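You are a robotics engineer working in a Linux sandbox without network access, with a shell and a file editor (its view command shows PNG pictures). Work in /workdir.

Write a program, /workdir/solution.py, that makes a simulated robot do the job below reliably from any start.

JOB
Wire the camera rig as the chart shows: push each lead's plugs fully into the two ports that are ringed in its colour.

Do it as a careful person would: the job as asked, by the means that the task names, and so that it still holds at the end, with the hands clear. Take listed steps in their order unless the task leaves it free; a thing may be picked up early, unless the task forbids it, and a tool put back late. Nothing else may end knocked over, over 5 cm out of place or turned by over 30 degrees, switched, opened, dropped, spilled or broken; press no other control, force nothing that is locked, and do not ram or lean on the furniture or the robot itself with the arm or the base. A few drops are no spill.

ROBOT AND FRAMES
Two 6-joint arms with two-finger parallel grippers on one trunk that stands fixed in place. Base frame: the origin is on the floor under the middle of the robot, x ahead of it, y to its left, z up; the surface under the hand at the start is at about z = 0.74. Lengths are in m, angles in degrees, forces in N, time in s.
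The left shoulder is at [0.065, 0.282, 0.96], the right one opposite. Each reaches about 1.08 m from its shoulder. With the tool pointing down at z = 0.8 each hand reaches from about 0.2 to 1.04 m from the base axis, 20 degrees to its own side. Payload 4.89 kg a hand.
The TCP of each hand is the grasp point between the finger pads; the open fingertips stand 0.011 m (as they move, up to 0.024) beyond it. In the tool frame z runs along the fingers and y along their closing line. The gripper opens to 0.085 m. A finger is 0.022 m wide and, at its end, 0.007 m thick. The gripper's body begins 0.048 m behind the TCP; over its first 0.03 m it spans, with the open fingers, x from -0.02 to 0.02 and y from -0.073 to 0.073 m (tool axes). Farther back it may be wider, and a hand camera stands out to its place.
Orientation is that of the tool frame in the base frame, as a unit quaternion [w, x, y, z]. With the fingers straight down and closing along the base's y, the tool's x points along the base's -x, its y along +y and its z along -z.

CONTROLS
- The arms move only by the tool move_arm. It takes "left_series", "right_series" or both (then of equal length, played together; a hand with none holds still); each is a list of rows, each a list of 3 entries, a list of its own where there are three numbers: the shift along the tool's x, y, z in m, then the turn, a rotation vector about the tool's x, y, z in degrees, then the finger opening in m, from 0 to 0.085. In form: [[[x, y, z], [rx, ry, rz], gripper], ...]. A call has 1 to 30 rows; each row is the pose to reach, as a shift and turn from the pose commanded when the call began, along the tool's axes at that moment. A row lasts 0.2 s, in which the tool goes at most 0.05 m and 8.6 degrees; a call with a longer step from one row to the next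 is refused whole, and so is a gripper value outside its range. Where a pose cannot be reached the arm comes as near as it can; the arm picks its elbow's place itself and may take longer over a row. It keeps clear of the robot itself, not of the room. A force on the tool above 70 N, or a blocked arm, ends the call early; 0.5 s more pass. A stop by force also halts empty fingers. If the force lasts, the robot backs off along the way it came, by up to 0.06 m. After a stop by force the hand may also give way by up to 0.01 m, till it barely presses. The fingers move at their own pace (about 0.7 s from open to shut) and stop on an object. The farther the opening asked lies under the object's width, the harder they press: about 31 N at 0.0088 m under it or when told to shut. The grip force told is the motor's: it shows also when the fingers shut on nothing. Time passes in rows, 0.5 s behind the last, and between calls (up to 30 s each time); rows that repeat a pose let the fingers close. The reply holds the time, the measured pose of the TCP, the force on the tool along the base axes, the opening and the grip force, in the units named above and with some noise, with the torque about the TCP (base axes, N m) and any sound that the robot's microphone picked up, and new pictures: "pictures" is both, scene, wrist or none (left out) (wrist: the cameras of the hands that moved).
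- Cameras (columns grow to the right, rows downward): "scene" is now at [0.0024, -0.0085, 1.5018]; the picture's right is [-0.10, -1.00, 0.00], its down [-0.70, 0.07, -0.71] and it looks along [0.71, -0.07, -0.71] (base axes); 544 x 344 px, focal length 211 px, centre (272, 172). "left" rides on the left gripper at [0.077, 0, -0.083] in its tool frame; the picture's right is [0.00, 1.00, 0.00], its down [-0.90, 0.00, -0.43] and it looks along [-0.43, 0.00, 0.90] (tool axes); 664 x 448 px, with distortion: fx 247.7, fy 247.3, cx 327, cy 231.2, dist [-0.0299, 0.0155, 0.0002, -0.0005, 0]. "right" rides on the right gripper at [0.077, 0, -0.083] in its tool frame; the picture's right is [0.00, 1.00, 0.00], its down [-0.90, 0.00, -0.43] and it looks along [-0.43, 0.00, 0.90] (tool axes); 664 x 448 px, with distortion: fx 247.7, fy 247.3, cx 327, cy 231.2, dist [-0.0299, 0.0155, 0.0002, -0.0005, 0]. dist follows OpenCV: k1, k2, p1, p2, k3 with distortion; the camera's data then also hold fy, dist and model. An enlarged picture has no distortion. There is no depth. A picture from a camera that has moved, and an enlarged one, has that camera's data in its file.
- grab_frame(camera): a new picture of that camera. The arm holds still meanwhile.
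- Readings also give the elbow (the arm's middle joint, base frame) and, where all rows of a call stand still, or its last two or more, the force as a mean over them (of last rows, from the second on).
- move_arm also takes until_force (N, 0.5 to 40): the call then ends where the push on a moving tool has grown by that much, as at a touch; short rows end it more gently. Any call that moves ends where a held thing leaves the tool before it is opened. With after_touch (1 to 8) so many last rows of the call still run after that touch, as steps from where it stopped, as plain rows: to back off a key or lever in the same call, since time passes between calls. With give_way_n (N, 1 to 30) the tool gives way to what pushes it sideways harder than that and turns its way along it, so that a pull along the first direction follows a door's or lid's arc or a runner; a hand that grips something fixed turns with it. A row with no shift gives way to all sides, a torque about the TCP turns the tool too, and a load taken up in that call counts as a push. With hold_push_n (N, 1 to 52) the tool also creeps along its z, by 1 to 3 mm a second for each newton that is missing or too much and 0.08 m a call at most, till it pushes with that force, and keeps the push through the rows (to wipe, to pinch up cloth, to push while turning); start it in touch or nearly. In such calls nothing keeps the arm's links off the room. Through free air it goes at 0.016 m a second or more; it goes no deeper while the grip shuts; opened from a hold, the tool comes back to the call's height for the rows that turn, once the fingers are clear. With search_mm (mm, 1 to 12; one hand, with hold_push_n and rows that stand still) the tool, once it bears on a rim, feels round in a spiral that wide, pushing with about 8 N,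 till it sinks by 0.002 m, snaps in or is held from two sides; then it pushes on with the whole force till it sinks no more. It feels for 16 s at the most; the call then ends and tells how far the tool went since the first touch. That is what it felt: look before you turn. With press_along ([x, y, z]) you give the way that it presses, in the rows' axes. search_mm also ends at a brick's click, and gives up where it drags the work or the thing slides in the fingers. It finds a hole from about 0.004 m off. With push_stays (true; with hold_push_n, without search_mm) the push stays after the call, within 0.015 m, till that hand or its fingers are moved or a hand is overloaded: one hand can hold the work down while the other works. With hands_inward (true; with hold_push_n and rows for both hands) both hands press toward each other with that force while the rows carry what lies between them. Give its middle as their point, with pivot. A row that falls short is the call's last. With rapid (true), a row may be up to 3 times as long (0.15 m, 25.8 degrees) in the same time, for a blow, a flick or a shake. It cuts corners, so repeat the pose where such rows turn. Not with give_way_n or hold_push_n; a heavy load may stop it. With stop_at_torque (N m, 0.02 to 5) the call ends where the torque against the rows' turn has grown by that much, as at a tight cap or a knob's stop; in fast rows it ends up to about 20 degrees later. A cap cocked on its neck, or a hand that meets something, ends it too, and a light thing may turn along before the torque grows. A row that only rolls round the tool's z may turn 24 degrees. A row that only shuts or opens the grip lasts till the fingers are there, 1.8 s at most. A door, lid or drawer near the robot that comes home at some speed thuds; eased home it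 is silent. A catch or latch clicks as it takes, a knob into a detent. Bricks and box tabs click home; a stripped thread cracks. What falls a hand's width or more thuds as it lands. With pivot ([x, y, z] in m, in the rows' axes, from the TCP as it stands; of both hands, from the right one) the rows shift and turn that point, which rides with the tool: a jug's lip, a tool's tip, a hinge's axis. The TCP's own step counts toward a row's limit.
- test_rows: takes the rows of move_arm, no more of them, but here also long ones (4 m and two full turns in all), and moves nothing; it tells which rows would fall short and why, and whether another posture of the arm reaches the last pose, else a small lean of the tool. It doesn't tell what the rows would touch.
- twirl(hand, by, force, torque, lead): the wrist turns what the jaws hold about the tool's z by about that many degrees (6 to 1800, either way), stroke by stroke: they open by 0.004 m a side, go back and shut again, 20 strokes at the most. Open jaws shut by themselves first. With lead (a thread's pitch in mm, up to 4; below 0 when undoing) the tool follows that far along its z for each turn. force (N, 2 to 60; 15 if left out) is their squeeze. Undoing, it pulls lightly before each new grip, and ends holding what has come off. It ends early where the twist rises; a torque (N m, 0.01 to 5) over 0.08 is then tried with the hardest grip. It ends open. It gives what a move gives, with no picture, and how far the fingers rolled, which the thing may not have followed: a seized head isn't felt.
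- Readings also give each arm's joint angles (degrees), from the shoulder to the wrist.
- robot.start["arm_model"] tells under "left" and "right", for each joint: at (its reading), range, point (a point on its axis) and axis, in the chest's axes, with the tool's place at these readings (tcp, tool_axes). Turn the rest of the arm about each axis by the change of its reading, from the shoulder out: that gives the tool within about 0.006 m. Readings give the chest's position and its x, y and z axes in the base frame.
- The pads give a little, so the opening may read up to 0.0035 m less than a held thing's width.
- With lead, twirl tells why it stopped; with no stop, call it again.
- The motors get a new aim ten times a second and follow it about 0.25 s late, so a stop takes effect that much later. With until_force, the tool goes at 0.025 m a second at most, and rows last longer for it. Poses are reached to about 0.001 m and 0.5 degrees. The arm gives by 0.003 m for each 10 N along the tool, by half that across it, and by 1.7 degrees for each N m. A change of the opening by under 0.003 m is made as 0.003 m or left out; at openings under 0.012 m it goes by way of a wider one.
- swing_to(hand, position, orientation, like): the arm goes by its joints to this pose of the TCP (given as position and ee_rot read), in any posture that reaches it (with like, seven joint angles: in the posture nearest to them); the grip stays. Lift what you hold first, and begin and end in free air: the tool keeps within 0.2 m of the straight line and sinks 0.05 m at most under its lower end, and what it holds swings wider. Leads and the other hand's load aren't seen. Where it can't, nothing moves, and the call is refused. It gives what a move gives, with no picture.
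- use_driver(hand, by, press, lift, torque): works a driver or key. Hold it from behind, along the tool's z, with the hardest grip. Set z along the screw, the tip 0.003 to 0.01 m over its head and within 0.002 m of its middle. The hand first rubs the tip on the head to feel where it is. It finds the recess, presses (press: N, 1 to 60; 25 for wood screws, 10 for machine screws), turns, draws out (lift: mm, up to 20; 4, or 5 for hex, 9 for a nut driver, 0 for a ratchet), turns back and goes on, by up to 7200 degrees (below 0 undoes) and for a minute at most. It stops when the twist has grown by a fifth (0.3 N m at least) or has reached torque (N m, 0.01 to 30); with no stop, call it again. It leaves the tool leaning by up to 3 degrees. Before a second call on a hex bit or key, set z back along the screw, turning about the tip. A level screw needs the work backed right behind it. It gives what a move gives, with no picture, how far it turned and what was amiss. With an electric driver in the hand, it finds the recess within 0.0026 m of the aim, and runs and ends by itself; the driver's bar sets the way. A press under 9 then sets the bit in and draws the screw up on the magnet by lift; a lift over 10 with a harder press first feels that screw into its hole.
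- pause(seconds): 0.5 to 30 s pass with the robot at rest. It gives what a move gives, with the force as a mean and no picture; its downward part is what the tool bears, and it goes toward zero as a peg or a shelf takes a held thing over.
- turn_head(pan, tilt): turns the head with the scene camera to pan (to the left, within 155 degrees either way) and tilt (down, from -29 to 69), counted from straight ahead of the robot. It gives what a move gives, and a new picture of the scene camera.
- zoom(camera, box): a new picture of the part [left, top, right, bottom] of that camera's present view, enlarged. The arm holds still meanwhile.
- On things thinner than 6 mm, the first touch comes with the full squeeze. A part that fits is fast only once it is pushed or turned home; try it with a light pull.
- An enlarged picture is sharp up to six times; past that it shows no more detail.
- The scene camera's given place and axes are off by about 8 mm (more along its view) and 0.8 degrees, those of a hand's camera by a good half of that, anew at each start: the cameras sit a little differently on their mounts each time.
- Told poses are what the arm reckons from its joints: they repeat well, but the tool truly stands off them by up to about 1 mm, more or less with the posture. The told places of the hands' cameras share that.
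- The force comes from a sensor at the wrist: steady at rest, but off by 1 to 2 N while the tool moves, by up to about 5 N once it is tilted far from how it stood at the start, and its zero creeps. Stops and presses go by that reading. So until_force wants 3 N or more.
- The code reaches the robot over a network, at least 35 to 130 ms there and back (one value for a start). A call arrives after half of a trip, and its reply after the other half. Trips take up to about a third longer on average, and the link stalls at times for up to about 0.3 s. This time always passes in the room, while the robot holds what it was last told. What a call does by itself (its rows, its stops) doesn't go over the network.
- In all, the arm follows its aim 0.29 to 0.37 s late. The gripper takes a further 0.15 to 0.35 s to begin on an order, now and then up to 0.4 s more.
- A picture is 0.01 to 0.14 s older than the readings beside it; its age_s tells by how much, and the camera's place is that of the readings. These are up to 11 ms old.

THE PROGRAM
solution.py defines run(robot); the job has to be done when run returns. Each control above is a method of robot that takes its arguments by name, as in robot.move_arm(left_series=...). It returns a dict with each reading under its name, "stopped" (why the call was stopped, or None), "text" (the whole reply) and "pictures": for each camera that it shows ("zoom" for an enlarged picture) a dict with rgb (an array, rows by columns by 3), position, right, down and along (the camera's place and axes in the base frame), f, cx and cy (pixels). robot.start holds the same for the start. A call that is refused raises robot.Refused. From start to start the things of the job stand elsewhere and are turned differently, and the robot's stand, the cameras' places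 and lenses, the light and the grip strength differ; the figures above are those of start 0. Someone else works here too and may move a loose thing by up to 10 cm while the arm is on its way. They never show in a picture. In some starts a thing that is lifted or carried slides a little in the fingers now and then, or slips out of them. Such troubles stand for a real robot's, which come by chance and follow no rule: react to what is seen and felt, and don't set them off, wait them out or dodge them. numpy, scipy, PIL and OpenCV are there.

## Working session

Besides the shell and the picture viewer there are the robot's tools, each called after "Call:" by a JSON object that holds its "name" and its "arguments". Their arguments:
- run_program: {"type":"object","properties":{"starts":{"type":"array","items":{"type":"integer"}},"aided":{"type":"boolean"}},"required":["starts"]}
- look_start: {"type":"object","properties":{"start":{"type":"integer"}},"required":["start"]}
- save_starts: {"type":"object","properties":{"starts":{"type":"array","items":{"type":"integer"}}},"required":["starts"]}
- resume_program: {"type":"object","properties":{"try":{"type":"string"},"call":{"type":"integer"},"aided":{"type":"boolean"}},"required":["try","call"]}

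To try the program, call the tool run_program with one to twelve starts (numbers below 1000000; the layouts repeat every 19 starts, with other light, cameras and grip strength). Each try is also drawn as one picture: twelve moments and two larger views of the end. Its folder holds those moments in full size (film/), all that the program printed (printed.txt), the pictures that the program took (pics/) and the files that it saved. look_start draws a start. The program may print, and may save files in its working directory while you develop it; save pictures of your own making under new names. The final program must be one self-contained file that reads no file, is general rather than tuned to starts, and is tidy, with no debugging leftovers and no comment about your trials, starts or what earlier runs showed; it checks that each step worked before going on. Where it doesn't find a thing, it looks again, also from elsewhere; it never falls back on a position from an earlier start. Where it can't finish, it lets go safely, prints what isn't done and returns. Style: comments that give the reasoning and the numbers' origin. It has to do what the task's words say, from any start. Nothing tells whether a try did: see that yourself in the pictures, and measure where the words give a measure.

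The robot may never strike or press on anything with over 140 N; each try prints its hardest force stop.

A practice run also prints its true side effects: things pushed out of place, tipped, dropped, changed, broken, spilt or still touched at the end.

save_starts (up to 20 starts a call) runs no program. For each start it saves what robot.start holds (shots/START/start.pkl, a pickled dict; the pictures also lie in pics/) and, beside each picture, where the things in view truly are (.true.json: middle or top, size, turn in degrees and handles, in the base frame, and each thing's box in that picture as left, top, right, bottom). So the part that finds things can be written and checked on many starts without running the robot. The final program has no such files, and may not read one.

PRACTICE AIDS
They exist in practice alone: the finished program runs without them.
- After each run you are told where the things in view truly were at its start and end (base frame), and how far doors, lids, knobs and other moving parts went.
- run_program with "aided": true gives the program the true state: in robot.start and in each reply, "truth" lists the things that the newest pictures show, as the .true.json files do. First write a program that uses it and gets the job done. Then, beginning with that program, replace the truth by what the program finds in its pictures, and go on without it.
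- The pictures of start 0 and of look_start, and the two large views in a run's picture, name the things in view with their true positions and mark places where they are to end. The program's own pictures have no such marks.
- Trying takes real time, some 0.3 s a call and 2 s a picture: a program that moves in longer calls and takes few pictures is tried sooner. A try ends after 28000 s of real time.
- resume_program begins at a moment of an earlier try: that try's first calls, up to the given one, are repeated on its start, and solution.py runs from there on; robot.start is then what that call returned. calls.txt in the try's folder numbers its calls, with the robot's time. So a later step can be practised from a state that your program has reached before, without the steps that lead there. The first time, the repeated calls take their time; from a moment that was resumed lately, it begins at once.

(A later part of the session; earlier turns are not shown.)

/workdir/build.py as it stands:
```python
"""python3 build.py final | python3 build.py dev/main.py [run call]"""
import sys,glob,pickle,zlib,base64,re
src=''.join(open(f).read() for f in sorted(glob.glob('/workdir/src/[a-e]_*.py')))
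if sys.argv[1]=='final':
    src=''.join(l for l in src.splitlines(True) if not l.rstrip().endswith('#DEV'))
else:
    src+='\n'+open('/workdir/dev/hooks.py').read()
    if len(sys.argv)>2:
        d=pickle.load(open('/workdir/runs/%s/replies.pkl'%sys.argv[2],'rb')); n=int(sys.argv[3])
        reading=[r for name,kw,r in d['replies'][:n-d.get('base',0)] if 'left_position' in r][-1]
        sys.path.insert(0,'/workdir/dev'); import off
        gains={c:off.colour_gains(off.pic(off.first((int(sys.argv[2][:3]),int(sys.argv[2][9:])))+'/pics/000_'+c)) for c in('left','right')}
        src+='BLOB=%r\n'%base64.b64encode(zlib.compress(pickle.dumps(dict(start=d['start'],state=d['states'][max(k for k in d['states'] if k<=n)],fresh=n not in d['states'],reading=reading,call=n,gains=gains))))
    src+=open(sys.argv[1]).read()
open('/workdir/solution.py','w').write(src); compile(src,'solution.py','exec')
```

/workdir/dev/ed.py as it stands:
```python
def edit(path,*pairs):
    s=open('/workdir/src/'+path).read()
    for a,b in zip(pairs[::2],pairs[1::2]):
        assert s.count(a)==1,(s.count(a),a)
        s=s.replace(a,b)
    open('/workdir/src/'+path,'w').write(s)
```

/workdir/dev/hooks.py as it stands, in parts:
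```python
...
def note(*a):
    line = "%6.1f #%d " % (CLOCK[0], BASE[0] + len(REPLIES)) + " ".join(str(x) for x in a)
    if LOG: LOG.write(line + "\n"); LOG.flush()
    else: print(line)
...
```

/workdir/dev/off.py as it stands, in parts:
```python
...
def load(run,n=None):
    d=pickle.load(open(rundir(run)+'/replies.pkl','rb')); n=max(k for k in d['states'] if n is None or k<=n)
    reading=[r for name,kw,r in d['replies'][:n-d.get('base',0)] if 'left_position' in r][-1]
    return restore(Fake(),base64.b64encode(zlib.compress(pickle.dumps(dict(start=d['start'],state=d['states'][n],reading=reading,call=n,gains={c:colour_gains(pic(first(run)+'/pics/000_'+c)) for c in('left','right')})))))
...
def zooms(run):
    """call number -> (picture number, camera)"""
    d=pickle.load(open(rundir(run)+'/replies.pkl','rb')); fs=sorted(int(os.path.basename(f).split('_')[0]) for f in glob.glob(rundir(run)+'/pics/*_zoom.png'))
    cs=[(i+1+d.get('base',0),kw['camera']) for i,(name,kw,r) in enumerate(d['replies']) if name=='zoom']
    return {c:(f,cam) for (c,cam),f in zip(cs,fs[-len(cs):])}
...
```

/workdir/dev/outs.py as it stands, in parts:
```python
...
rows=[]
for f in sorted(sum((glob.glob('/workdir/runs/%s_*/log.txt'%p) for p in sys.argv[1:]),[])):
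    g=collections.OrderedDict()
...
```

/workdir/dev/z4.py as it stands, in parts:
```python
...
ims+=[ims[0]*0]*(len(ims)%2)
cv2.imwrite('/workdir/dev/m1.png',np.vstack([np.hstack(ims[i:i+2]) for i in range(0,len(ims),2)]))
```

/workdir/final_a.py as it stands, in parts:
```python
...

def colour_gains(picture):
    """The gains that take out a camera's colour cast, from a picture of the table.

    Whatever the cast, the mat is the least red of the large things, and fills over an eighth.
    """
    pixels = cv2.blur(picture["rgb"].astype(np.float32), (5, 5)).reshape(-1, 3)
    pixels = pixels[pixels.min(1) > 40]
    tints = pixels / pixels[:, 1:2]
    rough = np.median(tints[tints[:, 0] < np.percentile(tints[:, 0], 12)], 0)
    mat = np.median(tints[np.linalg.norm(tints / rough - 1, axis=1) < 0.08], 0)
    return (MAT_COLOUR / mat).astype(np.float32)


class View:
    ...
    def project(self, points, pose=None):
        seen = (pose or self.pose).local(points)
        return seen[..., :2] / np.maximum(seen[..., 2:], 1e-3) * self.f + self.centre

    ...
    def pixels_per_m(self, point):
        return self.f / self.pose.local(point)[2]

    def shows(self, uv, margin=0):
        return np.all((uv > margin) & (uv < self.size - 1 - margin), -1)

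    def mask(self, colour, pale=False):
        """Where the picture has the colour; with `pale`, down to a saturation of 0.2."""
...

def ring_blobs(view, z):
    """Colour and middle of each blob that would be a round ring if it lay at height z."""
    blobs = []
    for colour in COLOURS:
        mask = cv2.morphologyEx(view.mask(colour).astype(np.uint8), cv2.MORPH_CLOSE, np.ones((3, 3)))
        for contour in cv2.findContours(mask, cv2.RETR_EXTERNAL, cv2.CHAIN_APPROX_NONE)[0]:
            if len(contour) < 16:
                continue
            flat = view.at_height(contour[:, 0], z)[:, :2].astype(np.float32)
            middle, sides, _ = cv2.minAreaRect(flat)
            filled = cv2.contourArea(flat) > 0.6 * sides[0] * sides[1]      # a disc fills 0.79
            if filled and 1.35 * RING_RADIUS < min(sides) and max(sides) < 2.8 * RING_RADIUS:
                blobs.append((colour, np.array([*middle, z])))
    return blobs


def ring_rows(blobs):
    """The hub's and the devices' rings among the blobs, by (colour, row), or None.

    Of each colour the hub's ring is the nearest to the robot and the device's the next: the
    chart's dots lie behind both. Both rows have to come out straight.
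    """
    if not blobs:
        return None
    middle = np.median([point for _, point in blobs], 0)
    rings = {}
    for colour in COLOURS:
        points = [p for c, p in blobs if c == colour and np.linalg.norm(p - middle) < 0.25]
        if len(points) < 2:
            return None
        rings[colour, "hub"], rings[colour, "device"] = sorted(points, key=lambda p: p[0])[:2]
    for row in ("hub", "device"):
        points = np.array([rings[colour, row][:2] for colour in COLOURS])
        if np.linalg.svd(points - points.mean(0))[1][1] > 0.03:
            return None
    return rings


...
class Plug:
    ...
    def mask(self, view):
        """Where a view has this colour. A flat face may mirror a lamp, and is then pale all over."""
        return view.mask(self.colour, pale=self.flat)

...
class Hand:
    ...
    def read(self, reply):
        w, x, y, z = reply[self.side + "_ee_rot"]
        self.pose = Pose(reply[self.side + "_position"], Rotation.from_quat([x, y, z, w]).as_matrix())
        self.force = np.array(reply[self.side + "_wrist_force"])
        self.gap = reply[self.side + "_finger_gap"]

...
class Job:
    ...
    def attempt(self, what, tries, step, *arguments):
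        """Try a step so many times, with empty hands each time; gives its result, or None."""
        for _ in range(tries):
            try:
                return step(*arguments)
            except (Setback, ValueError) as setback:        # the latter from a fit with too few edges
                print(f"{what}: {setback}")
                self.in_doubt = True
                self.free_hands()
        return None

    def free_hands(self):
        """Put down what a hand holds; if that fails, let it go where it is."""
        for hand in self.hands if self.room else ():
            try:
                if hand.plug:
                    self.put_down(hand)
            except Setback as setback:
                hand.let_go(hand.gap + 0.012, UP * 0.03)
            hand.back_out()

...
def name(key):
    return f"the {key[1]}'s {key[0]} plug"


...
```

Call:
{"name": "run_program", "arguments": {"starts": [3000,3001,3002,3003,3004,3005,3006,3007,3008,3009,3010,3011]}}

```text
start 3000: the program ran to its end; ended at 667 s after 433 calls; force stops 0; side effects: none; picture: runs/065_start3000/film.png
truly, at the start (base frame, m): blue lead middle [0.694, 0.418, 0.746]; blue plug middle [0.576, 0.423, 0.75], turned -82.0 degrees; blue plug middle [0.581, 0.383, 0.75], turned -82.0 degrees; yellow lead middle [0.705, 0.337, 0.746]; yellow plug middle [0.584, 0.341, 0.75], turned -82.0 degrees; yellow plug middle [0.589, 0.302, 0.75], turned -82.0 degrees; purple lead middle [0.716, 0.256, 0.746]; purple plug middle [0.597, 0.26, 0.75], turned -82.0 degrees; purple plug middle [0.602, 0.221, 0.75], turned -82.0 degrees; red lead middle [0.71, -0.254, 0.746]; red plug middle [0.594, -0.224, 0.75], turned -95.0 degrees; red plug middle [0.591, -0.264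, 0.75], turned -95.0 degrees; orange lead middle [0.703, -0.336, 0.746]; orange plug middle [0.585, -0.306, 0.75], turned -95.0 degrees; orange plug middle [0.582, -0.345, 0.75], turned -95.0 degrees; green lead middle [0.696, -0.418, 0.746]
truly, at the end (base frame, m): blue lead middle [0.747, 0.149, 0.842]; blue plug middle [0.672, 0.11, 0.795], turned 88.0 degrees; blue plug middle [0.787, 0.13, 0.807], turned -92.0 degrees; yellow lead middle [0.714, 0.082, 0.843]; yellow plug middle [0.668, 0.023, 0.792], turned -167.0 degrees; yellow plug middle [0.785, 0.087, 0.804], turned -89.0 degrees; purple lead middle [0.737, 0.048, 0.847]; purple plug middle [0.664, -0.065, 0.794], turned -150.0 degrees; purple plug middle [0.782, 0.027, 0.812], turned -93.0 degrees; red lead middle [0.765, -0.122, 0.853]; red plug middle [0.779, -0.037, 0.8], turned -96.0 degrees; red plug middle [0.662, -0.109, 0.794], turned -21.0 degrees; orange lead middle [0.725, -0.114, 0.813]; orange plug middle [0.776, -0.097, 0.804], turned -95.0 degrees; orange plug middle [0.666, -0.021, 0.792], turned -32.0 degrees; green lead middle [0.735, -0.051, 0.812]
All twelve plugs are home.

start 3001: the program ran to its end; ended at 711 s after 479 calls; force stops 0; side effects: none; picture: runs/065_start3001/film.png
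truly, at the start (base frame, m): blue lead middle [0.827, 0.458, 0.746]; blue plug middle [0.71, 0.477, 0.75], turned -90.0 degrees; blue plug middle [0.71, 0.437, 0.75], turned -90.0 degrees; yellow lead middle [0.828, 0.376, 0.746]; yellow plug middle [0.708, 0.395, 0.75], turned -90.0 degrees; yellow plug middle [0.708, 0.355, 0.75], turned -90.0 degrees; purple lead middle [0.829, 0.294, 0.746]; purple plug middle [0.711, 0.313, 0.75], turned -90.0 degrees; purple plug middle [0.711, 0.273, 0.75], turned -90.0 degrees; red lead middle [0.811, -0.185, 0.746]; red plug middle [0.693, -0.168, 0.75], turned -89.0 degrees; red plug middle [0.694, -0.208, 0.75], turned -89.0 degrees; orange lead middle [0.813, -0.267, 0.746]; orange plug middle [0.693, -0.25, 0.75], turned -89.0 degrees; orange plug middle [0.694, -0.29, 0.75], turned -89.0 degrees; green lead middle [0.815, -0.349, 0.746]
truly, at the end (base frame, m): blue lead middle [0.843, 0.178, 0.892]; blue plug middle [0.776, 0.168, 0.795], turned 94.0 degrees; blue plug middle [0.89, 0.198, 0.807], turned -87.0 degrees; yellow lead middle [0.813, 0.159, 0.862]; yellow plug middle [0.779, 0.08, 0.792], turned -147.0 degrees; yellow plug middle [0.891, 0.154, 0.804], turned -87.0 degrees; purple lead middle [0.841, 0.101, 0.865]; purple plug middle [0.782, -0.008, 0.794], turned -158.0 degrees; purple plug middle [0.893, 0.094, 0.812], turned -88.0 degrees; red lead middle [0.877, -0.057, 0.809]; red plug middle [0.895, 0.03, 0.8], turned -88.0 degrees; red plug middle [0.784, -0.052, 0.794], turned -32.0 degrees; orange lead middle [0.862, -0.051, 0.825]; orange plug middle [0.897, -0.03, 0.804], turned -88.0 degrees; orange plug middle [0.781, 0.036, 0.792], turned -28.0 degrees; green lead middle [0.852,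 0.011, 0.812]
All twelve plugs are home.

start 3002: the program ran to its end; ended at 770 s after 471 calls; force stops 0; side effects: none; picture: runs/065_start3002/film.png
truly, at the start (base frame, m): blue lead middle [0.781, 0.366, 0.746]; blue plug middle [0.665, 0.392, 0.75], turned -93.0 degrees; blue plug middle [0.663, 0.352, 0.75], turned -93.0 degrees; yellow lead middle [0.777, 0.284, 0.746]; yellow plug middle [0.658, 0.311, 0.75], turned -93.0 degrees; yellow plug middle [0.656, 0.271, 0.75], turned -93.0 degrees; purple lead middle [0.772, 0.202, 0.746]; purple plug middle [0.656, 0.229, 0.75], turned -93.0 degrees; purple plug middle [0.654, 0.189, 0.75], turned -93.0 degrees; red lead middle [0.755, -0.292, 0.746]; red plug middle [0.637, -0.277, 0.75], turned -88.0 degrees; red plug middle [0.639, -0.317, 0.75], turned -88.0 degrees; orange lead middle [0.759, -0.374, 0.746]; orange plug middle [0.638, -0.359, 0.75], turned -88.0 degrees; orange plug middle [0.64, -0.399, 0.75], turned -88.0 degrees; green lead middle [0.762, -0.456, 0.746]
truly, at the end (base frame, m): blue lead middle [0.824, 0.077, 0.891]; blue plug middle [0.754, 0.069, 0.795], turned 90.0 degrees; blue plug middle [0.869, 0.092, 0.807], turned -90.0 degrees; yellow lead middle [0.791, 0.06, 0.861]; yellow plug middle [0.752, -0.019, 0.792], turned -150.0 degrees; yellow plug middle [0.868, 0.048, 0.804], turned -90.0 degrees; purple lead middle [0.817, -0.001, 0.864]; purple plug middle [0.75, -0.107, 0.794], turned -165.0 degrees; purple plug middle [0.866, -0.012, 0.812], turned -93.0 degrees; red lead middle [0.851, -0.16, 0.857]; red plug middle [0.865, -0.076, 0.8], turned -92.0 degrees; red plug middle [0.749, -0.151, 0.794], turned -22.0 degrees; orange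 lead middle [0.811, -0.151, 0.814]; orange plug middle [0.863, -0.136, 0.804], turned -96.0 degrees; orange plug middle [0.751, -0.063, 0.792], turned -14.0 degrees; green lead middle [0.82, -0.095, 0.813]
the hub's blue plug: as the plug is held, the hand cannot bring it to the port
All twelve plugs are home.

start 3003: the program ran to its end; ended at 671 s after 441 calls; force stops 0; side effects: none; picture: runs/065_start3003/film.png
truly, at the start (base frame, m): blue lead middle [0.717, 0.361, 0.746]; blue plug middle [0.6, 0.382, 0.75], turned -91.0 degrees; blue plug middle [0.599, 0.342, 0.75], turned -91.0 degrees; yellow lead middle [0.716, 0.279, 0.746]; yellow plug middle [0.596, 0.3, 0.75], turned -91.0 degrees; yellow plug middle [0.596, 0.26, 0.75], turned -91.0 degrees; purple lead middle [0.715, 0.197, 0.746]; purple plug middle [0.598, 0.218, 0.75], turned -91.0 degrees; purple plug middle [0.597, 0.178, 0.75], turned -91.0 degrees; red lead middle [0.712, -0.289, 0.746]; red plug middle [0.594, -0.271, 0.75], turned -89.0 degrees; red plug middle [0.595, -0.311, 0.75], turned -89.0 degrees; orange lead middle [0.714, -0.371, 0.746]; orange plug middle [0.593, -0.353, 0.75], turned -89.0 degrees; orange plug middle [0.594, -0.393, 0.75], turned -89.0 degrees; green lead middle [0.715, -0.453, 0.746]
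truly, at the end (base frame, m): blue lead middle [0.737, 0.077, 0.895]; blue plug middle [0.675, 0.072, 0.795], turned 90.0 degrees; blue plug middle [0.79, 0.094, 0.807], turned -92.0 degrees; yellow lead middle [0.709, 0.06, 0.862]; yellow plug middle [0.671, -0.016, 0.792], turned -152.0 degrees; yellow plug middle [0.788, 0.05, 0.804], turned -88.0 degrees; purple lead middle [0.731, 0.001, 0.866]; purple plug middle [0.667, -0.103, 0.795], turned -167.0 degrees; purple plug middle [0.786, -0.01, 0.812], turned -90.0 degrees; red lead middle [0.769, -0.157, 0.862]; red plug middle [0.783, -0.074, 0.8], turned -91.0 degrees; red plug middle [0.667, -0.147, 0.795], turned -20.0 degrees; orange lead middle [0.712, -0.158, 0.832]; orange plug middle [0.781, -0.134, 0.804], turned -95.0 degrees; orange plug middle [0.67, -0.06, 0.792], turned -26.0 degrees; green lead middle [0.703, -0.099, 0.824]
All twelve plugs are home.

start 3004: the program ran to its end; ended at 748 s after 462 calls; force stops 0; side effects: none; picture: runs/065_start3004/film.png
truly, at the start (base frame, m): blue lead middle [0.81, 0.463, 0.746]; blue plug middle [0.692, 0.475, 0.75], turned -86.0 degrees; blue plug middle [0.694, 0.435, 0.75], turned -86.0 degrees; yellow lead middle [0.816, 0.381, 0.746]; yellow plug middle [0.695, 0.393, 0.75], turned -86.0 degrees; yellow plug middle [0.698, 0.353, 0.75], turned -86.0 degrees; purple lead middle [0.822, 0.3, 0.746]; purple plug middle [0.703, 0.311, 0.75], turned -86.0 degrees; purple plug middle [0.706, 0.271, 0.75], turned -86.0 degrees; red lead middle [0.823, -0.2, 0.746]; red plug middle [0.705, -0.18, 0.75], turned -90.0 degrees; red plug middle [0.705, -0.22, 0.75], turned -90.0 degrees; orange lead middle [0.823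, -0.282, 0.746]; orange plug middle [0.703, -0.262, 0.75], turned -90.0 degrees; orange plug middle [0.703, -0.302, 0.75], turned -90.0 degrees; green lead middle [0.822, -0.364, 0.746]
truly, at the end (base frame, m): blue lead middle [0.809, 0.145, 0.899]; blue plug middle [0.747, 0.156, 0.795], turned -91.0 degrees; blue plug middle [0.861, 0.179, 0.807], turned -90.0 degrees; yellow lead middle [0.794, 0.129, 0.865]; yellow plug middle [0.744, 0.069, 0.792], turned -156.0 degrees; yellow plug middle [0.86, 0.135, 0.804], turned -90.0 degrees; purple lead middle [0.803, 0.085, 0.869]; purple plug middle [0.741, -0.019, 0.794], turned -165.0 degrees; purple plug middle [0.858, 0.075, 0.812], turned -93.0 degrees; red lead middle [0.843, -0.073, 0.857]; red plug middle [0.856, 0.011, 0.8], turned -90.0 degrees; red plug middle [0.74, -0.063, 0.794], turned -21.0 degrees; orange lead middle [0.804, -0.069, 0.821]; orange plug middle [0.855, -0.049, 0.804], turned -90.0 degrees; orange plug middle [0.743, 0.024, 0.792], turned -36.0 degrees; green lead middle [0.812, -0.004, 0.811]
All twelve plugs are home.

start 3005: the program ran to its end; ended at 699 s after 451 calls; force stops 0; side effects: none; picture: runs/065_start3005/film.png
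truly, at the start (base frame, m): blue lead middle [0.808, 0.427, 0.746]; blue plug middle [0.691, 0.449, 0.75], turned -91.0 degrees; blue plug middle [0.691, 0.409, 0.75], turned -91.0 degrees; yellow lead middle [0.807, 0.345, 0.746]; yellow plug middle [0.688, 0.367, 0.75], turned -91.0 degrees; yellow plug middle [0.687, 0.327, 0.75], turned -91.0 degrees; purple lead middle [0.806, 0.263, 0.746]; purple plug middle [0.689, 0.285, 0.75], turned -91.0 degrees; purple plug middle [0.688, 0.245, 0.75], turned -91.0 degrees; red lead middle [0.802, -0.252, 0.746]; red plug middle [0.686, -0.224, 0.75], turned -94.0 degrees; red plug middle [0.684, -0.264, 0.75], turned -94.0 degrees; orange lead middle [0.797, -0.333, 0.746]; orange plug middle [0.679, -0.306, 0.75], turned -94.0 degrees; orange plug middle [0.676, -0.346, 0.75], turned -94.0 degrees; green lead middle [0.791, -0.416, 0.746]
truly, at the end (base frame, m): blue lead middle [0.817, 0.117, 0.894]; blue plug middle [0.754, 0.111, 0.795], turned 91.0 degrees; blue plug middle [0.868, 0.138, 0.807], turned -88.0 degrees; yellow lead middle [0.79, 0.096, 0.862]; yellow plug middle [0.755, 0.023, 0.792], turned -161.0 degrees; yellow plug middle [0.868, 0.094, 0.804], turned -88.0 degrees; purple lead middle [0.818, 0.043, 0.867]; purple plug middle [0.756, -0.065, 0.794], turned -155.0 degrees; purple plug middle [0.869, 0.034, 0.812], turned -92.0 degrees; red lead middle [0.861, -0.116, 0.854]; red plug middle [0.869, -0.03, 0.8], turned -92.0 degrees; red plug middle [0.757, -0.109, 0.795], turned -17.0 degrees; orange lead middle [0.822, -0.108, 0.818]; orange plug middle [0.87, -0.09, 0.804], turned -87.0 degrees; orange plug middle [0.755, -0.021, 0.792], turned -16.0 degrees; green lead middle [0.826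, -0.048, 0.812]
All twelve plugs are home.

start 3006: the program ran to its end; ended at 716 s after 447 calls; force stops 0; side effects: none; picture: runs/065_start3006/film.png
truly, at the start (base frame, m): blue lead middle [0.714, 0.364, 0.746]; blue plug middle [0.598, 0.391, 0.75], turned -93.0 degrees; blue plug middle [0.596, 0.351, 0.75], turned -93.0 degrees; yellow lead middle [0.709, 0.282, 0.746]; yellow plug middle [0.591, 0.309, 0.75], turned -93.0 degrees; yellow plug middle [0.589, 0.269, 0.75], turned -93.0 degrees; purple lead middle [0.705, 0.2, 0.746]; purple plug middle [0.588, 0.227, 0.75], turned -93.0 degrees; purple plug middle [0.586, 0.187, 0.75], turned -93.0 degrees; red lead middle [0.702, -0.302, 0.746]; red plug middle [0.585, -0.281, 0.75], turned -90.0 degrees; red plug middle [0.585, -0.321, 0.75], turned -90.0 degrees; orange lead middle [0.702, -0.384, 0.746]; orange plug middle [0.582, -0.363, 0.75], turned -90.0 degrees; orange plug middle [0.582, -0.403, 0.75], turned -90.0 degrees; green lead middle [0.701, -0.466, 0.746]
truly, at the end (base frame, m): blue lead middle [0.731, 0.128, 0.815]; blue plug middle [0.66, 0.05, 0.795], turned -87.0 degrees; blue plug middle [0.773, 0.08, 0.807], turned -86.0 degrees; yellow lead middle [0.721, 0.058, 0.845]; yellow plug middle [0.663, -0.038, 0.792], turned -149.0 degrees; yellow plug middle [0.775, 0.036, 0.804], turned -86.0 degrees; purple lead middle [0.709, -0.025, 0.864]; purple plug middle [0.666, -0.126, 0.794], turned -160.0 degrees; purple plug middle [0.777, -0.024, 0.812], turned -88.0 degrees; red lead middle [0.771, -0.173, 0.854]; red plug middle [0.779, -0.088, 0.8], turned -89.0 degrees; red plug middle [0.668, -0.17, 0.794], turned -18.0 degrees; orange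 lead middle [0.732, -0.169, 0.819]; orange plug middle [0.781, -0.148, 0.804], turned -87.0 degrees; orange plug middle [0.665, -0.082, 0.792], turned -21.0 degrees; green lead middle [0.736, -0.107, 0.812]
All twelve plugs are home.

start 3007: the program ran to its end; ended at 680 s after 440 calls; force stops 0; side effects: none; picture: runs/065_start3007/film.png
truly, at the start (base frame, m): blue lead middle [0.759, 0.471, 0.746]; blue plug middle [0.64, 0.483, 0.75], turned -86.0 degrees; blue plug middle [0.643, 0.443, 0.75], turned -86.0 degrees; yellow lead middle [0.765, 0.39, 0.746]; yellow plug middle [0.644, 0.401, 0.75], turned -86.0 degrees; yellow plug middle [0.647, 0.361, 0.75], turned -86.0 degrees; purple lead middle [0.772, 0.308, 0.746]; purple plug middle [0.653, 0.319, 0.75], turned -86.0 degrees; purple plug middle [0.656, 0.279, 0.75], turned -86.0 degrees; red lead middle [0.782, -0.194, 0.746]; red plug middle [0.665, -0.17, 0.75], turned -92.0 degrees; red plug middle [0.663, -0.21, 0.75], turned -92.0 degrees; orange lead middle [0.778, -0.276, 0.746]; orange plug middle [0.659, -0.252, 0.75], turned -92.0 degrees; orange plug middle [0.658, -0.292, 0.75], turned -92.0 degrees; green lead middle [0.775, -0.359, 0.746]
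truly, at the end (base frame, m): blue lead middle [0.763, 0.172, 0.895]; blue plug middle [0.703, 0.165, 0.795], turned 91.0 degrees; blue plug middle [0.817, 0.191, 0.807], turned -89.0 degrees; yellow lead middle [0.739, 0.152, 0.862]; yellow plug middle [0.703, 0.077, 0.792], turned -156.0 degrees; yellow plug middle [0.817, 0.147, 0.804], turned -86.0 degrees; purple lead middle [0.762, 0.096, 0.866]; purple plug middle [0.703, -0.011, 0.794], turned -162.0 degrees; purple plug middle [0.817, 0.087, 0.812], turned -87.0 degrees; red lead middle [0.804, -0.061, 0.861]; red plug middle [0.817, 0.023, 0.8], turned -89.0 degrees; red plug middle [0.703, -0.055, 0.794], turned -20.0 degrees; orange lead middle [0.759, -0.062, 0.829]; orange plug middle [0.817, -0.037, 0.804], turned -91.0 degrees; orange plug middle [0.703, 0.033, 0.792], turned -29.0 degrees; green lead middle [0.743, -0.016, 0.821]
All twelve plugs are home.

start 3008: the program ran to its end; ended at 709 s after 446 calls; force stops 0; side effects: none; picture: runs/065_start3008/film.png
truly, at the start (base frame, m): blue lead middle [0.677, 0.501, 0.746]; blue plug middle [0.56, 0.523, 0.75], turned -91.0 degrees; blue plug middle [0.559, 0.483, 0.75], turned -91.0 degrees; yellow lead middle [0.676, 0.42, 0.746]; yellow plug middle [0.556, 0.441, 0.75], turned -91.0 degrees; yellow plug middle [0.556, 0.401, 0.75], turned -91.0 degrees; purple lead middle [0.675, 0.338, 0.746]; purple plug middle [0.558, 0.359, 0.75], turned -91.0 degrees; purple plug middle [0.557, 0.319, 0.75], turned -91.0 degrees; red lead middle [0.652, -0.145, 0.746]; red plug middle [0.534, -0.124, 0.75], turned -91.0 degrees; red plug middle [0.534, -0.164, 0.75], turned -91.0 degrees; orange lead middle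 [0.651, -0.227, 0.746]; orange plug middle [0.531, -0.206, 0.75], turned -91.0 degrees; orange plug middle [0.53, -0.246, 0.75], turned -91.0 degrees; green lead middle [0.649, -0.31, 0.746]
truly, at the end (base frame, m): blue lead middle [0.688, 0.259, 0.857]; blue plug middle [0.6, 0.21, 0.795], turned -92.0 degrees; blue plug middle [0.714, 0.234, 0.807], turned -90.0 degrees; yellow lead middle [0.652, 0.207, 0.841]; yellow plug middle [0.599, 0.122, 0.792], turned -160.0 degrees; yellow plug middle [0.714, 0.191, 0.804], turned -90.0 degrees; purple lead middle [0.669, 0.15, 0.845]; purple plug middle [0.597, 0.035, 0.794], turned -166.0 degrees; purple plug middle [0.713, 0.131, 0.812], turned -89.0 degrees; red lead middle [0.7, -0.018, 0.854]; red plug middle [0.712, 0.066, 0.8], turned -91.0 degrees; red plug middle [0.597, -0.01, 0.794], turned -20.0 degrees; orange lead middle [0.658, -0.011, 0.811]; orange plug middle [0.711, 0.007, 0.804], turned -96.0 degrees; orange plug middle [0.598, 0.078, 0.792], turned -29.0 degrees; green lead middle [0.668, 0.05, 0.813]
All twelve plugs are home.

start 3009: the program ran to its end; ended at 699 s after 470 calls; force stops 0; side effects: none; picture: runs/065_start3009/film.png
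truly, at the start (base frame, m): blue lead middle [0.756, 0.375, 0.746]; blue plug middle [0.639, 0.394, 0.75], turned -90.0 degrees; blue plug middle [0.639, 0.355, 0.75], turned -90.0 degrees; yellow lead middle [0.757, 0.293, 0.746]; yellow plug middle [0.637, 0.312, 0.75], turned -90.0 degrees; yellow plug middle [0.637, 0.272, 0.75], turned -90.0 degrees; purple lead middle [0.757, 0.211, 0.746]; purple plug middle [0.639, 0.23, 0.75], turned -90.0 degrees; purple plug middle [0.639, 0.19, 0.75], turned -90.0 degrees; red lead middle [0.763, -0.288, 0.746]; red plug middle [0.644, -0.273, 0.75], turned -88.0 degrees; red plug middle [0.646, -0.313, 0.75], turned -88.0 degrees; orange lead middle [0.766, -0.37, 0.746]; orange plug middle [0.645, -0.355, 0.75], turned -88.0 degrees; orange plug middle [0.647, -0.395, 0.75], turned -88.0 degrees; green lead middle [0.769, -0.452, 0.746]
truly, at the end (base frame, m): blue lead middle [0.748, 0.045, 0.898]; blue plug middle [0.683, 0.064, 0.795], turned -93.0 degrees; blue plug middle [0.798, 0.087, 0.807], turned -90.0 degrees; yellow lead middle [0.74, 0.062, 0.831]; yellow plug middle [0.68, -0.023, 0.792], turned -169.0 degrees; yellow plug middle [0.796, 0.042, 0.804], turned -89.0 degrees; purple lead middle [0.739, -0.01, 0.868]; purple plug middle [0.676, -0.111, 0.794], turned -169.0 degrees; purple plug middle [0.794, -0.017, 0.812], turned -90.0 degrees; red lead middle [0.779, -0.165, 0.857]; red plug middle [0.792, -0.081, 0.8], turned -92.0 degrees; red plug middle [0.675, -0.155, 0.794], turned -25.0 degrees; orange lead middle [0.734, -0.164, 0.824]; orange plug middle [0.789, -0.141, 0.804], turned -97.0 degrees; orange plug middle [0.678, -0.067, 0.792], turned -39.0 degrees; green lead middle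 [0.719, -0.118, 0.816]
All twelve plugs are home.

start 3010: the program ran to its end; ended at 756 s after 483 calls; force stops 0; side effects: none; picture: runs/065_start3010/film.png
truly, at the start (base frame, m): blue lead middle [0.792, 0.47, 0.746]; blue plug middle [0.674, 0.485, 0.75], turned -87.0 degrees; blue plug middle [0.676, 0.445, 0.75], turned -87.0 degrees; yellow lead middle [0.796, 0.389, 0.746]; yellow plug middle [0.675, 0.403, 0.75], turned -87.0 degrees; yellow plug middle [0.677, 0.363, 0.75], turned -87.0 degrees; purple lead middle [0.8, 0.307, 0.746]; purple plug middle [0.681, 0.321, 0.75], turned -87.0 degrees; purple plug middle [0.683, 0.281, 0.75], turned -87.0 degrees; red lead middle [0.812, -0.184, 0.746]; red plug middle [0.694, -0.171, 0.75], turned -87.0 degrees; red plug middle [0.696, -0.211, 0.75], turned -87.0 degrees; orange lead middle [0.817, -0.266, 0.746]; orange plug middle [0.696, -0.253, 0.75], turned -87.0 degrees; orange plug middle [0.699, -0.293, 0.75], turned -87.0 degrees; green lead middle [0.822, -0.348, 0.746]
truly, at the end (base frame, m): blue lead middle [0.858, 0.185, 0.889]; blue plug middle [0.786, 0.172, 0.795], turned 92.0 degrees; blue plug middle [0.9, 0.199, 0.807], turned -88.0 degrees; yellow lead middle [0.823, 0.167, 0.858]; yellow plug middle [0.786, 0.084, 0.792], turned -147.0 degrees; yellow plug middle [0.9, 0.155, 0.804], turned -86.0 degrees; purple lead middle [0.849, 0.105, 0.861]; purple plug middle [0.787, -0.004, 0.794], turned -156.0 degrees; purple plug middle [0.9, 0.095, 0.812], turned -90.0 degrees; red lead middle [0.882, -0.056, 0.807]; red plug middle [0.901, 0.031, 0.8], turned -91.0 degrees; red plug middle [0.787, -0.048, 0.794], turned -38.0 degrees; orange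 lead middle [0.865, -0.048, 0.825]; orange plug middle [0.901, -0.029, 0.804], turned -95.0 degrees; orange plug middle [0.787, 0.04, 0.792], turned -13.0 degrees; green lead middle [0.857, 0.014, 0.812]
All twelve plugs are home.

start 3011: the program ran to its end; ended at 769 s after 513 calls; force stops 0; side effects: none; picture: runs/065_start3011/film.png
truly, at the start (base frame, m): blue lead middle [0.812, 0.432, 0.746]; blue plug middle [0.694, 0.446, 0.75], turned -87.0 degrees; blue plug middle [0.696, 0.406, 0.75], turned -87.0 degrees; yellow lead middle [0.817, 0.351, 0.746]; yellow plug middle [0.696, 0.364, 0.75], turned -87.0 degrees; yellow plug middle [0.698, 0.324, 0.75], turned -87.0 degrees; purple lead middle [0.821, 0.269, 0.746]; purple plug middle [0.702, 0.282, 0.75], turned -87.0 degrees; purple plug middle [0.705, 0.242, 0.75], turned -87.0 degrees; red lead middle [0.812, -0.257, 0.746]; red plug middle [0.694, -0.236, 0.75], turned -90.0 degrees; red plug middle [0.694, -0.276, 0.75], turned -91.0 degrees; orange lead middle [0.811, -0.339, 0.746]; orange plug middle [0.692, -0.318, 0.75], turned -90.0 degrees; orange plug middle [0.691, -0.358, 0.75], turned -91.0 degrees; green lead middle [0.81, -0.421, 0.746]
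truly, at the end (base frame, m): blue lead middle [0.854, 0.121, 0.893]; blue plug middle [0.791, 0.11, 0.795], turned 89.0 degrees; blue plug middle [0.906, 0.132, 0.807], turned -91.0 degrees; yellow lead middle [0.825, 0.093, 0.861]; yellow plug middle [0.788, 0.023, 0.792], turned -160.0 degrees; yellow plug middle [0.905, 0.088, 0.804], turned -90.0 degrees; purple lead middle [0.851, 0.042, 0.867]; purple plug middle [0.785, -0.065, 0.794], turned -147.0 degrees; purple plug middle [0.902, 0.028, 0.812], turned -90.0 degrees; red lead middle [0.871, -0.12, 0.81]; red plug middle [0.9, -0.036, 0.8], turned -91.0 degrees; red plug middle [0.784, -0.109, 0.794], turned -30.0 degrees; orange lead middle [0.857, -0.116, 0.825]; orange plug middle [0.898, -0.096, 0.804], turned -95.0 degrees; orange plug middle [0.787, -0.022, 0.792], turned -37.0 degrees; green lead middle [0.856, -0.051, 0.812]
All twelve plugs are home.
```

```bash
cd /workdir && cat > dev/green.py <<'EOF'
"""python3 dev/green.py RUNPREFIX: crops of both green ports from the last zooms of each try, found from the pictures' rings"""
import sys,glob,json,numpy as np,cv2
from PIL import Image
ns={}; exec(open('/workdir/final_a.py').read(),ns)
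def pic(f):
    d=json.load(open(f+'.json')); d['rgb']=np.array(Image.open(f+'.png').convert('RGB')); return d
tiles=[]
for run in sorted(glob.glob('/workdir/runs/%s_*'%sys.argv[1])):
    zs=[f[:-4] for f in sorted(glob.glob(run+'/pics/*_zoom.png'))]
    gains={c:ns['colour_gains'](pic(run+'/pics/000_'+c)) for c in ('left','right')}
    rings=None
    for z in zs[:8]:
        for c in gains:
            v=ns['View'](pic(z),c,gains[c],ns['Pose']())
            rings=rings or ns['ring_rows'](ns['ring_blobs'](v,0.7855))
    for row,dz in (('hub',0.7815),('device',0.7935)):
        p=rings['green',row].copy(); best=None
        for z in zs[-4:]:
            v=ns['View'](pic(z),'right',gains['right'],ns['Pose']())
            q=np.r_[p[:2]-[0.008*(row=='device'),0],dz+0.012]; c=v.project(q); r=int(v.pixels_per_m(q)*0.03)
            if not v.shows(c,r*.7): continue
            crop=lambda im:cv2.resize(cv2.getRectSubPix(im,(2*r,2*r),tuple(c.astype(float))),(260,260),interpolation=cv2.INTER_CUBIC)
            others=crop(np.max([v.mask(k) for k in ns['COLOURS'] if k!='green'],0))[50:210,50:210].mean()
            if best is None or others<best[0]: best=(others,crop((v.rgb*255).astype(np.uint8))[::-1,::-1].copy())
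        cv2.putText(best[1],run[-4:]+' '+row,(4,16),0,.55,(0,0,0),3); cv2.putText(best[1],run[-4:]+' '+row,(4,16),0,.55,(255,255,255),1); tiles.append(best[1])
cv2.imwrite('/workdir/dev/m1.png',np.vstack([np.hstack(tiles[i:i+6]) for i in range(0,len(tiles),6)])[...,::-1])
EOF
python3 dev/green.py 065
```

```text
(no output)
```

View /workdir/dev/m1.png

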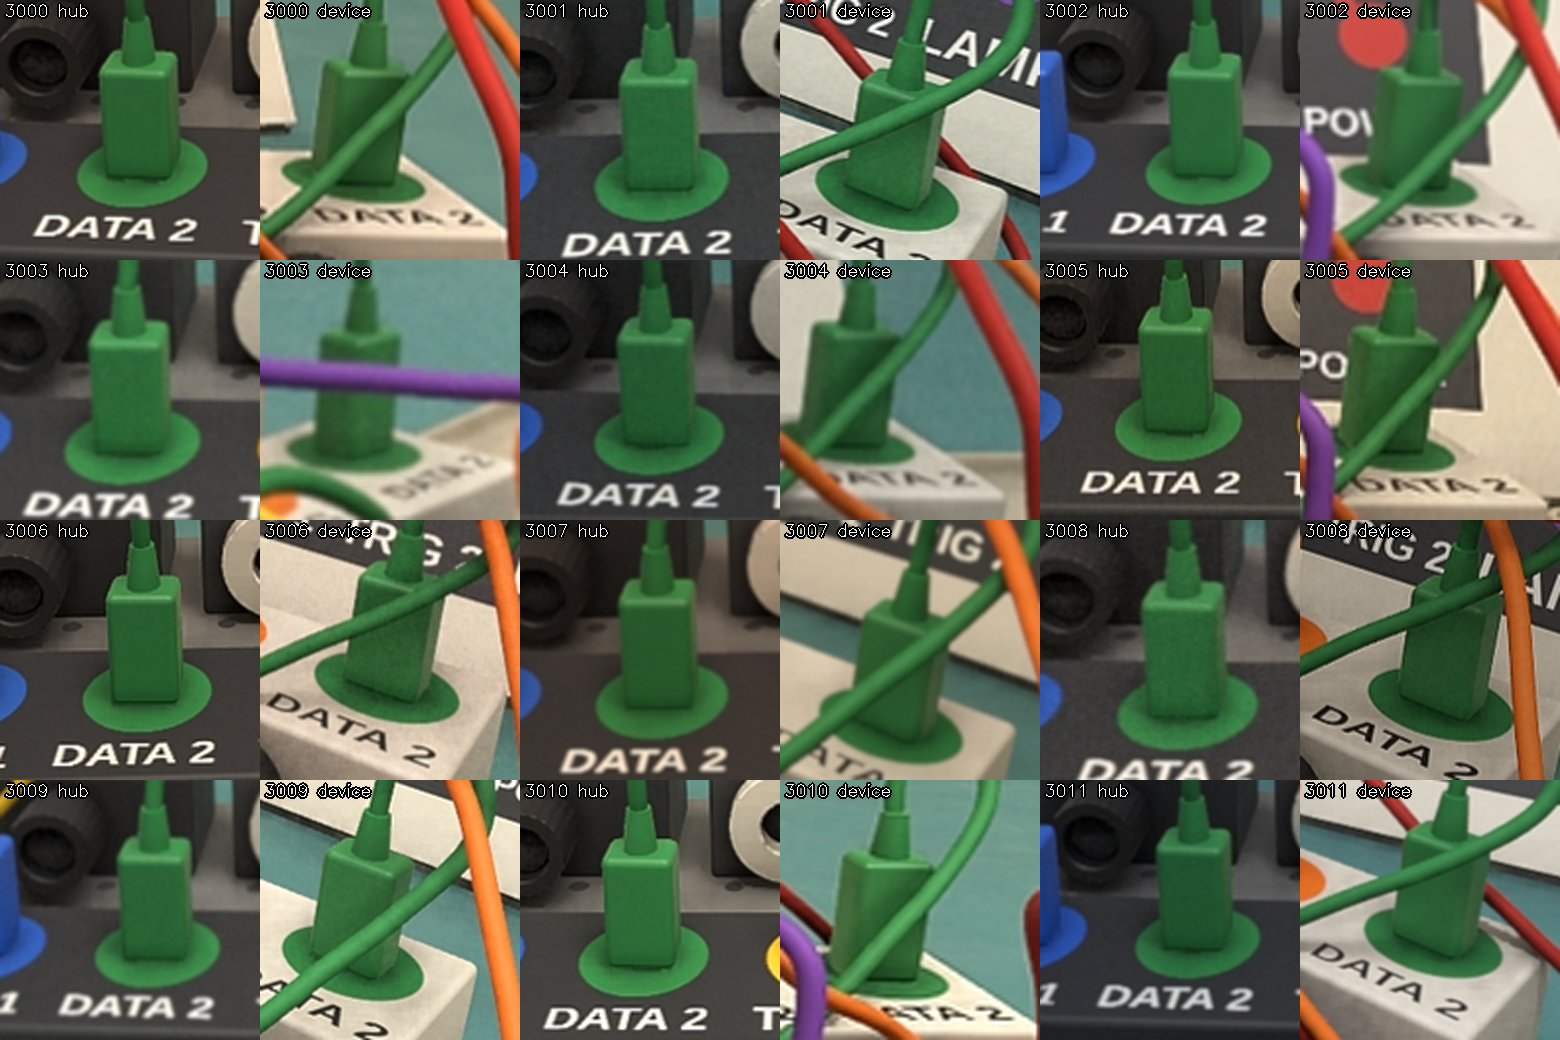

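```bash
cd /workdir && cat > /tmp/e1.py <<'EOF'
exec(open('/workdir/dev/ed.py').read())
edit('e_run.py',
'''            except Setback as setback:
                note("SETBACK in put_down", setback)  #DEV
''','''            except Setback:
                note("SETBACK in put_down", traceback.format_exc(-1))  #DEV
''',
'''            except (Setback, ValueError) as setback:        # the latter from a fit with too few edges
''','''            except (Setback, ValueError) as setback:        # the latter from a fit with no data
''')
EOF
python3 /tmp/e1.py && python3 build.py final && python3 - <<'EOF'
import ast,re
s=open('/workdir/solution.py').read(); t=ast.parse(s)
loads={n.attr for n in ast.walk(t) if isinstance(n,ast.Attribute) and isinstance(n.ctx,ast.Load)}|{n.id for n in ast.walk(t) if isinstance(n,ast.Name) and isinstance(n.ctx,ast.Load)}
for n in ast.walk(t):
    if isinstance(n,ast.Attribute) and isinstance(n.ctx,ast.Store) and n.attr not in loads: print('attr',n.attr,n.lineno)
    if isinstance(n,ast.Name) and isinstance(n.ctx,ast.Store) and n.id not in loads and n.id!='_': print('name',n.id,n.lineno)
    if isinstance(n,(ast.FunctionDef,ast.ClassDef)) and n.name not in loads and not n.name.startswith('__'): print('def',n.name)
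    if isinstance(n,ast.ExceptHandler) and n.name and not any(isinstance(m,ast.Name) and m.id==n.name for m in ast.walk(n)): print('exc',n.lineno)
    if isinstance(n,(ast.Import,ast.ImportFrom)):
        for a in n.names:
            if (a.asname or a.name) not in loads: print('import',a.name)
EOF
diff final_a.py solution.py; cp solution.py final_b.py
```

```text
1738c1738
<             except (Setback, ValueError) as setback:        # the latter from a fit with too few edges
---
>             except (Setback, ValueError) as setback:        # the latter from a fit with no data
1750c1750
<             except Setback as setback:
---
>             except Setback:
```

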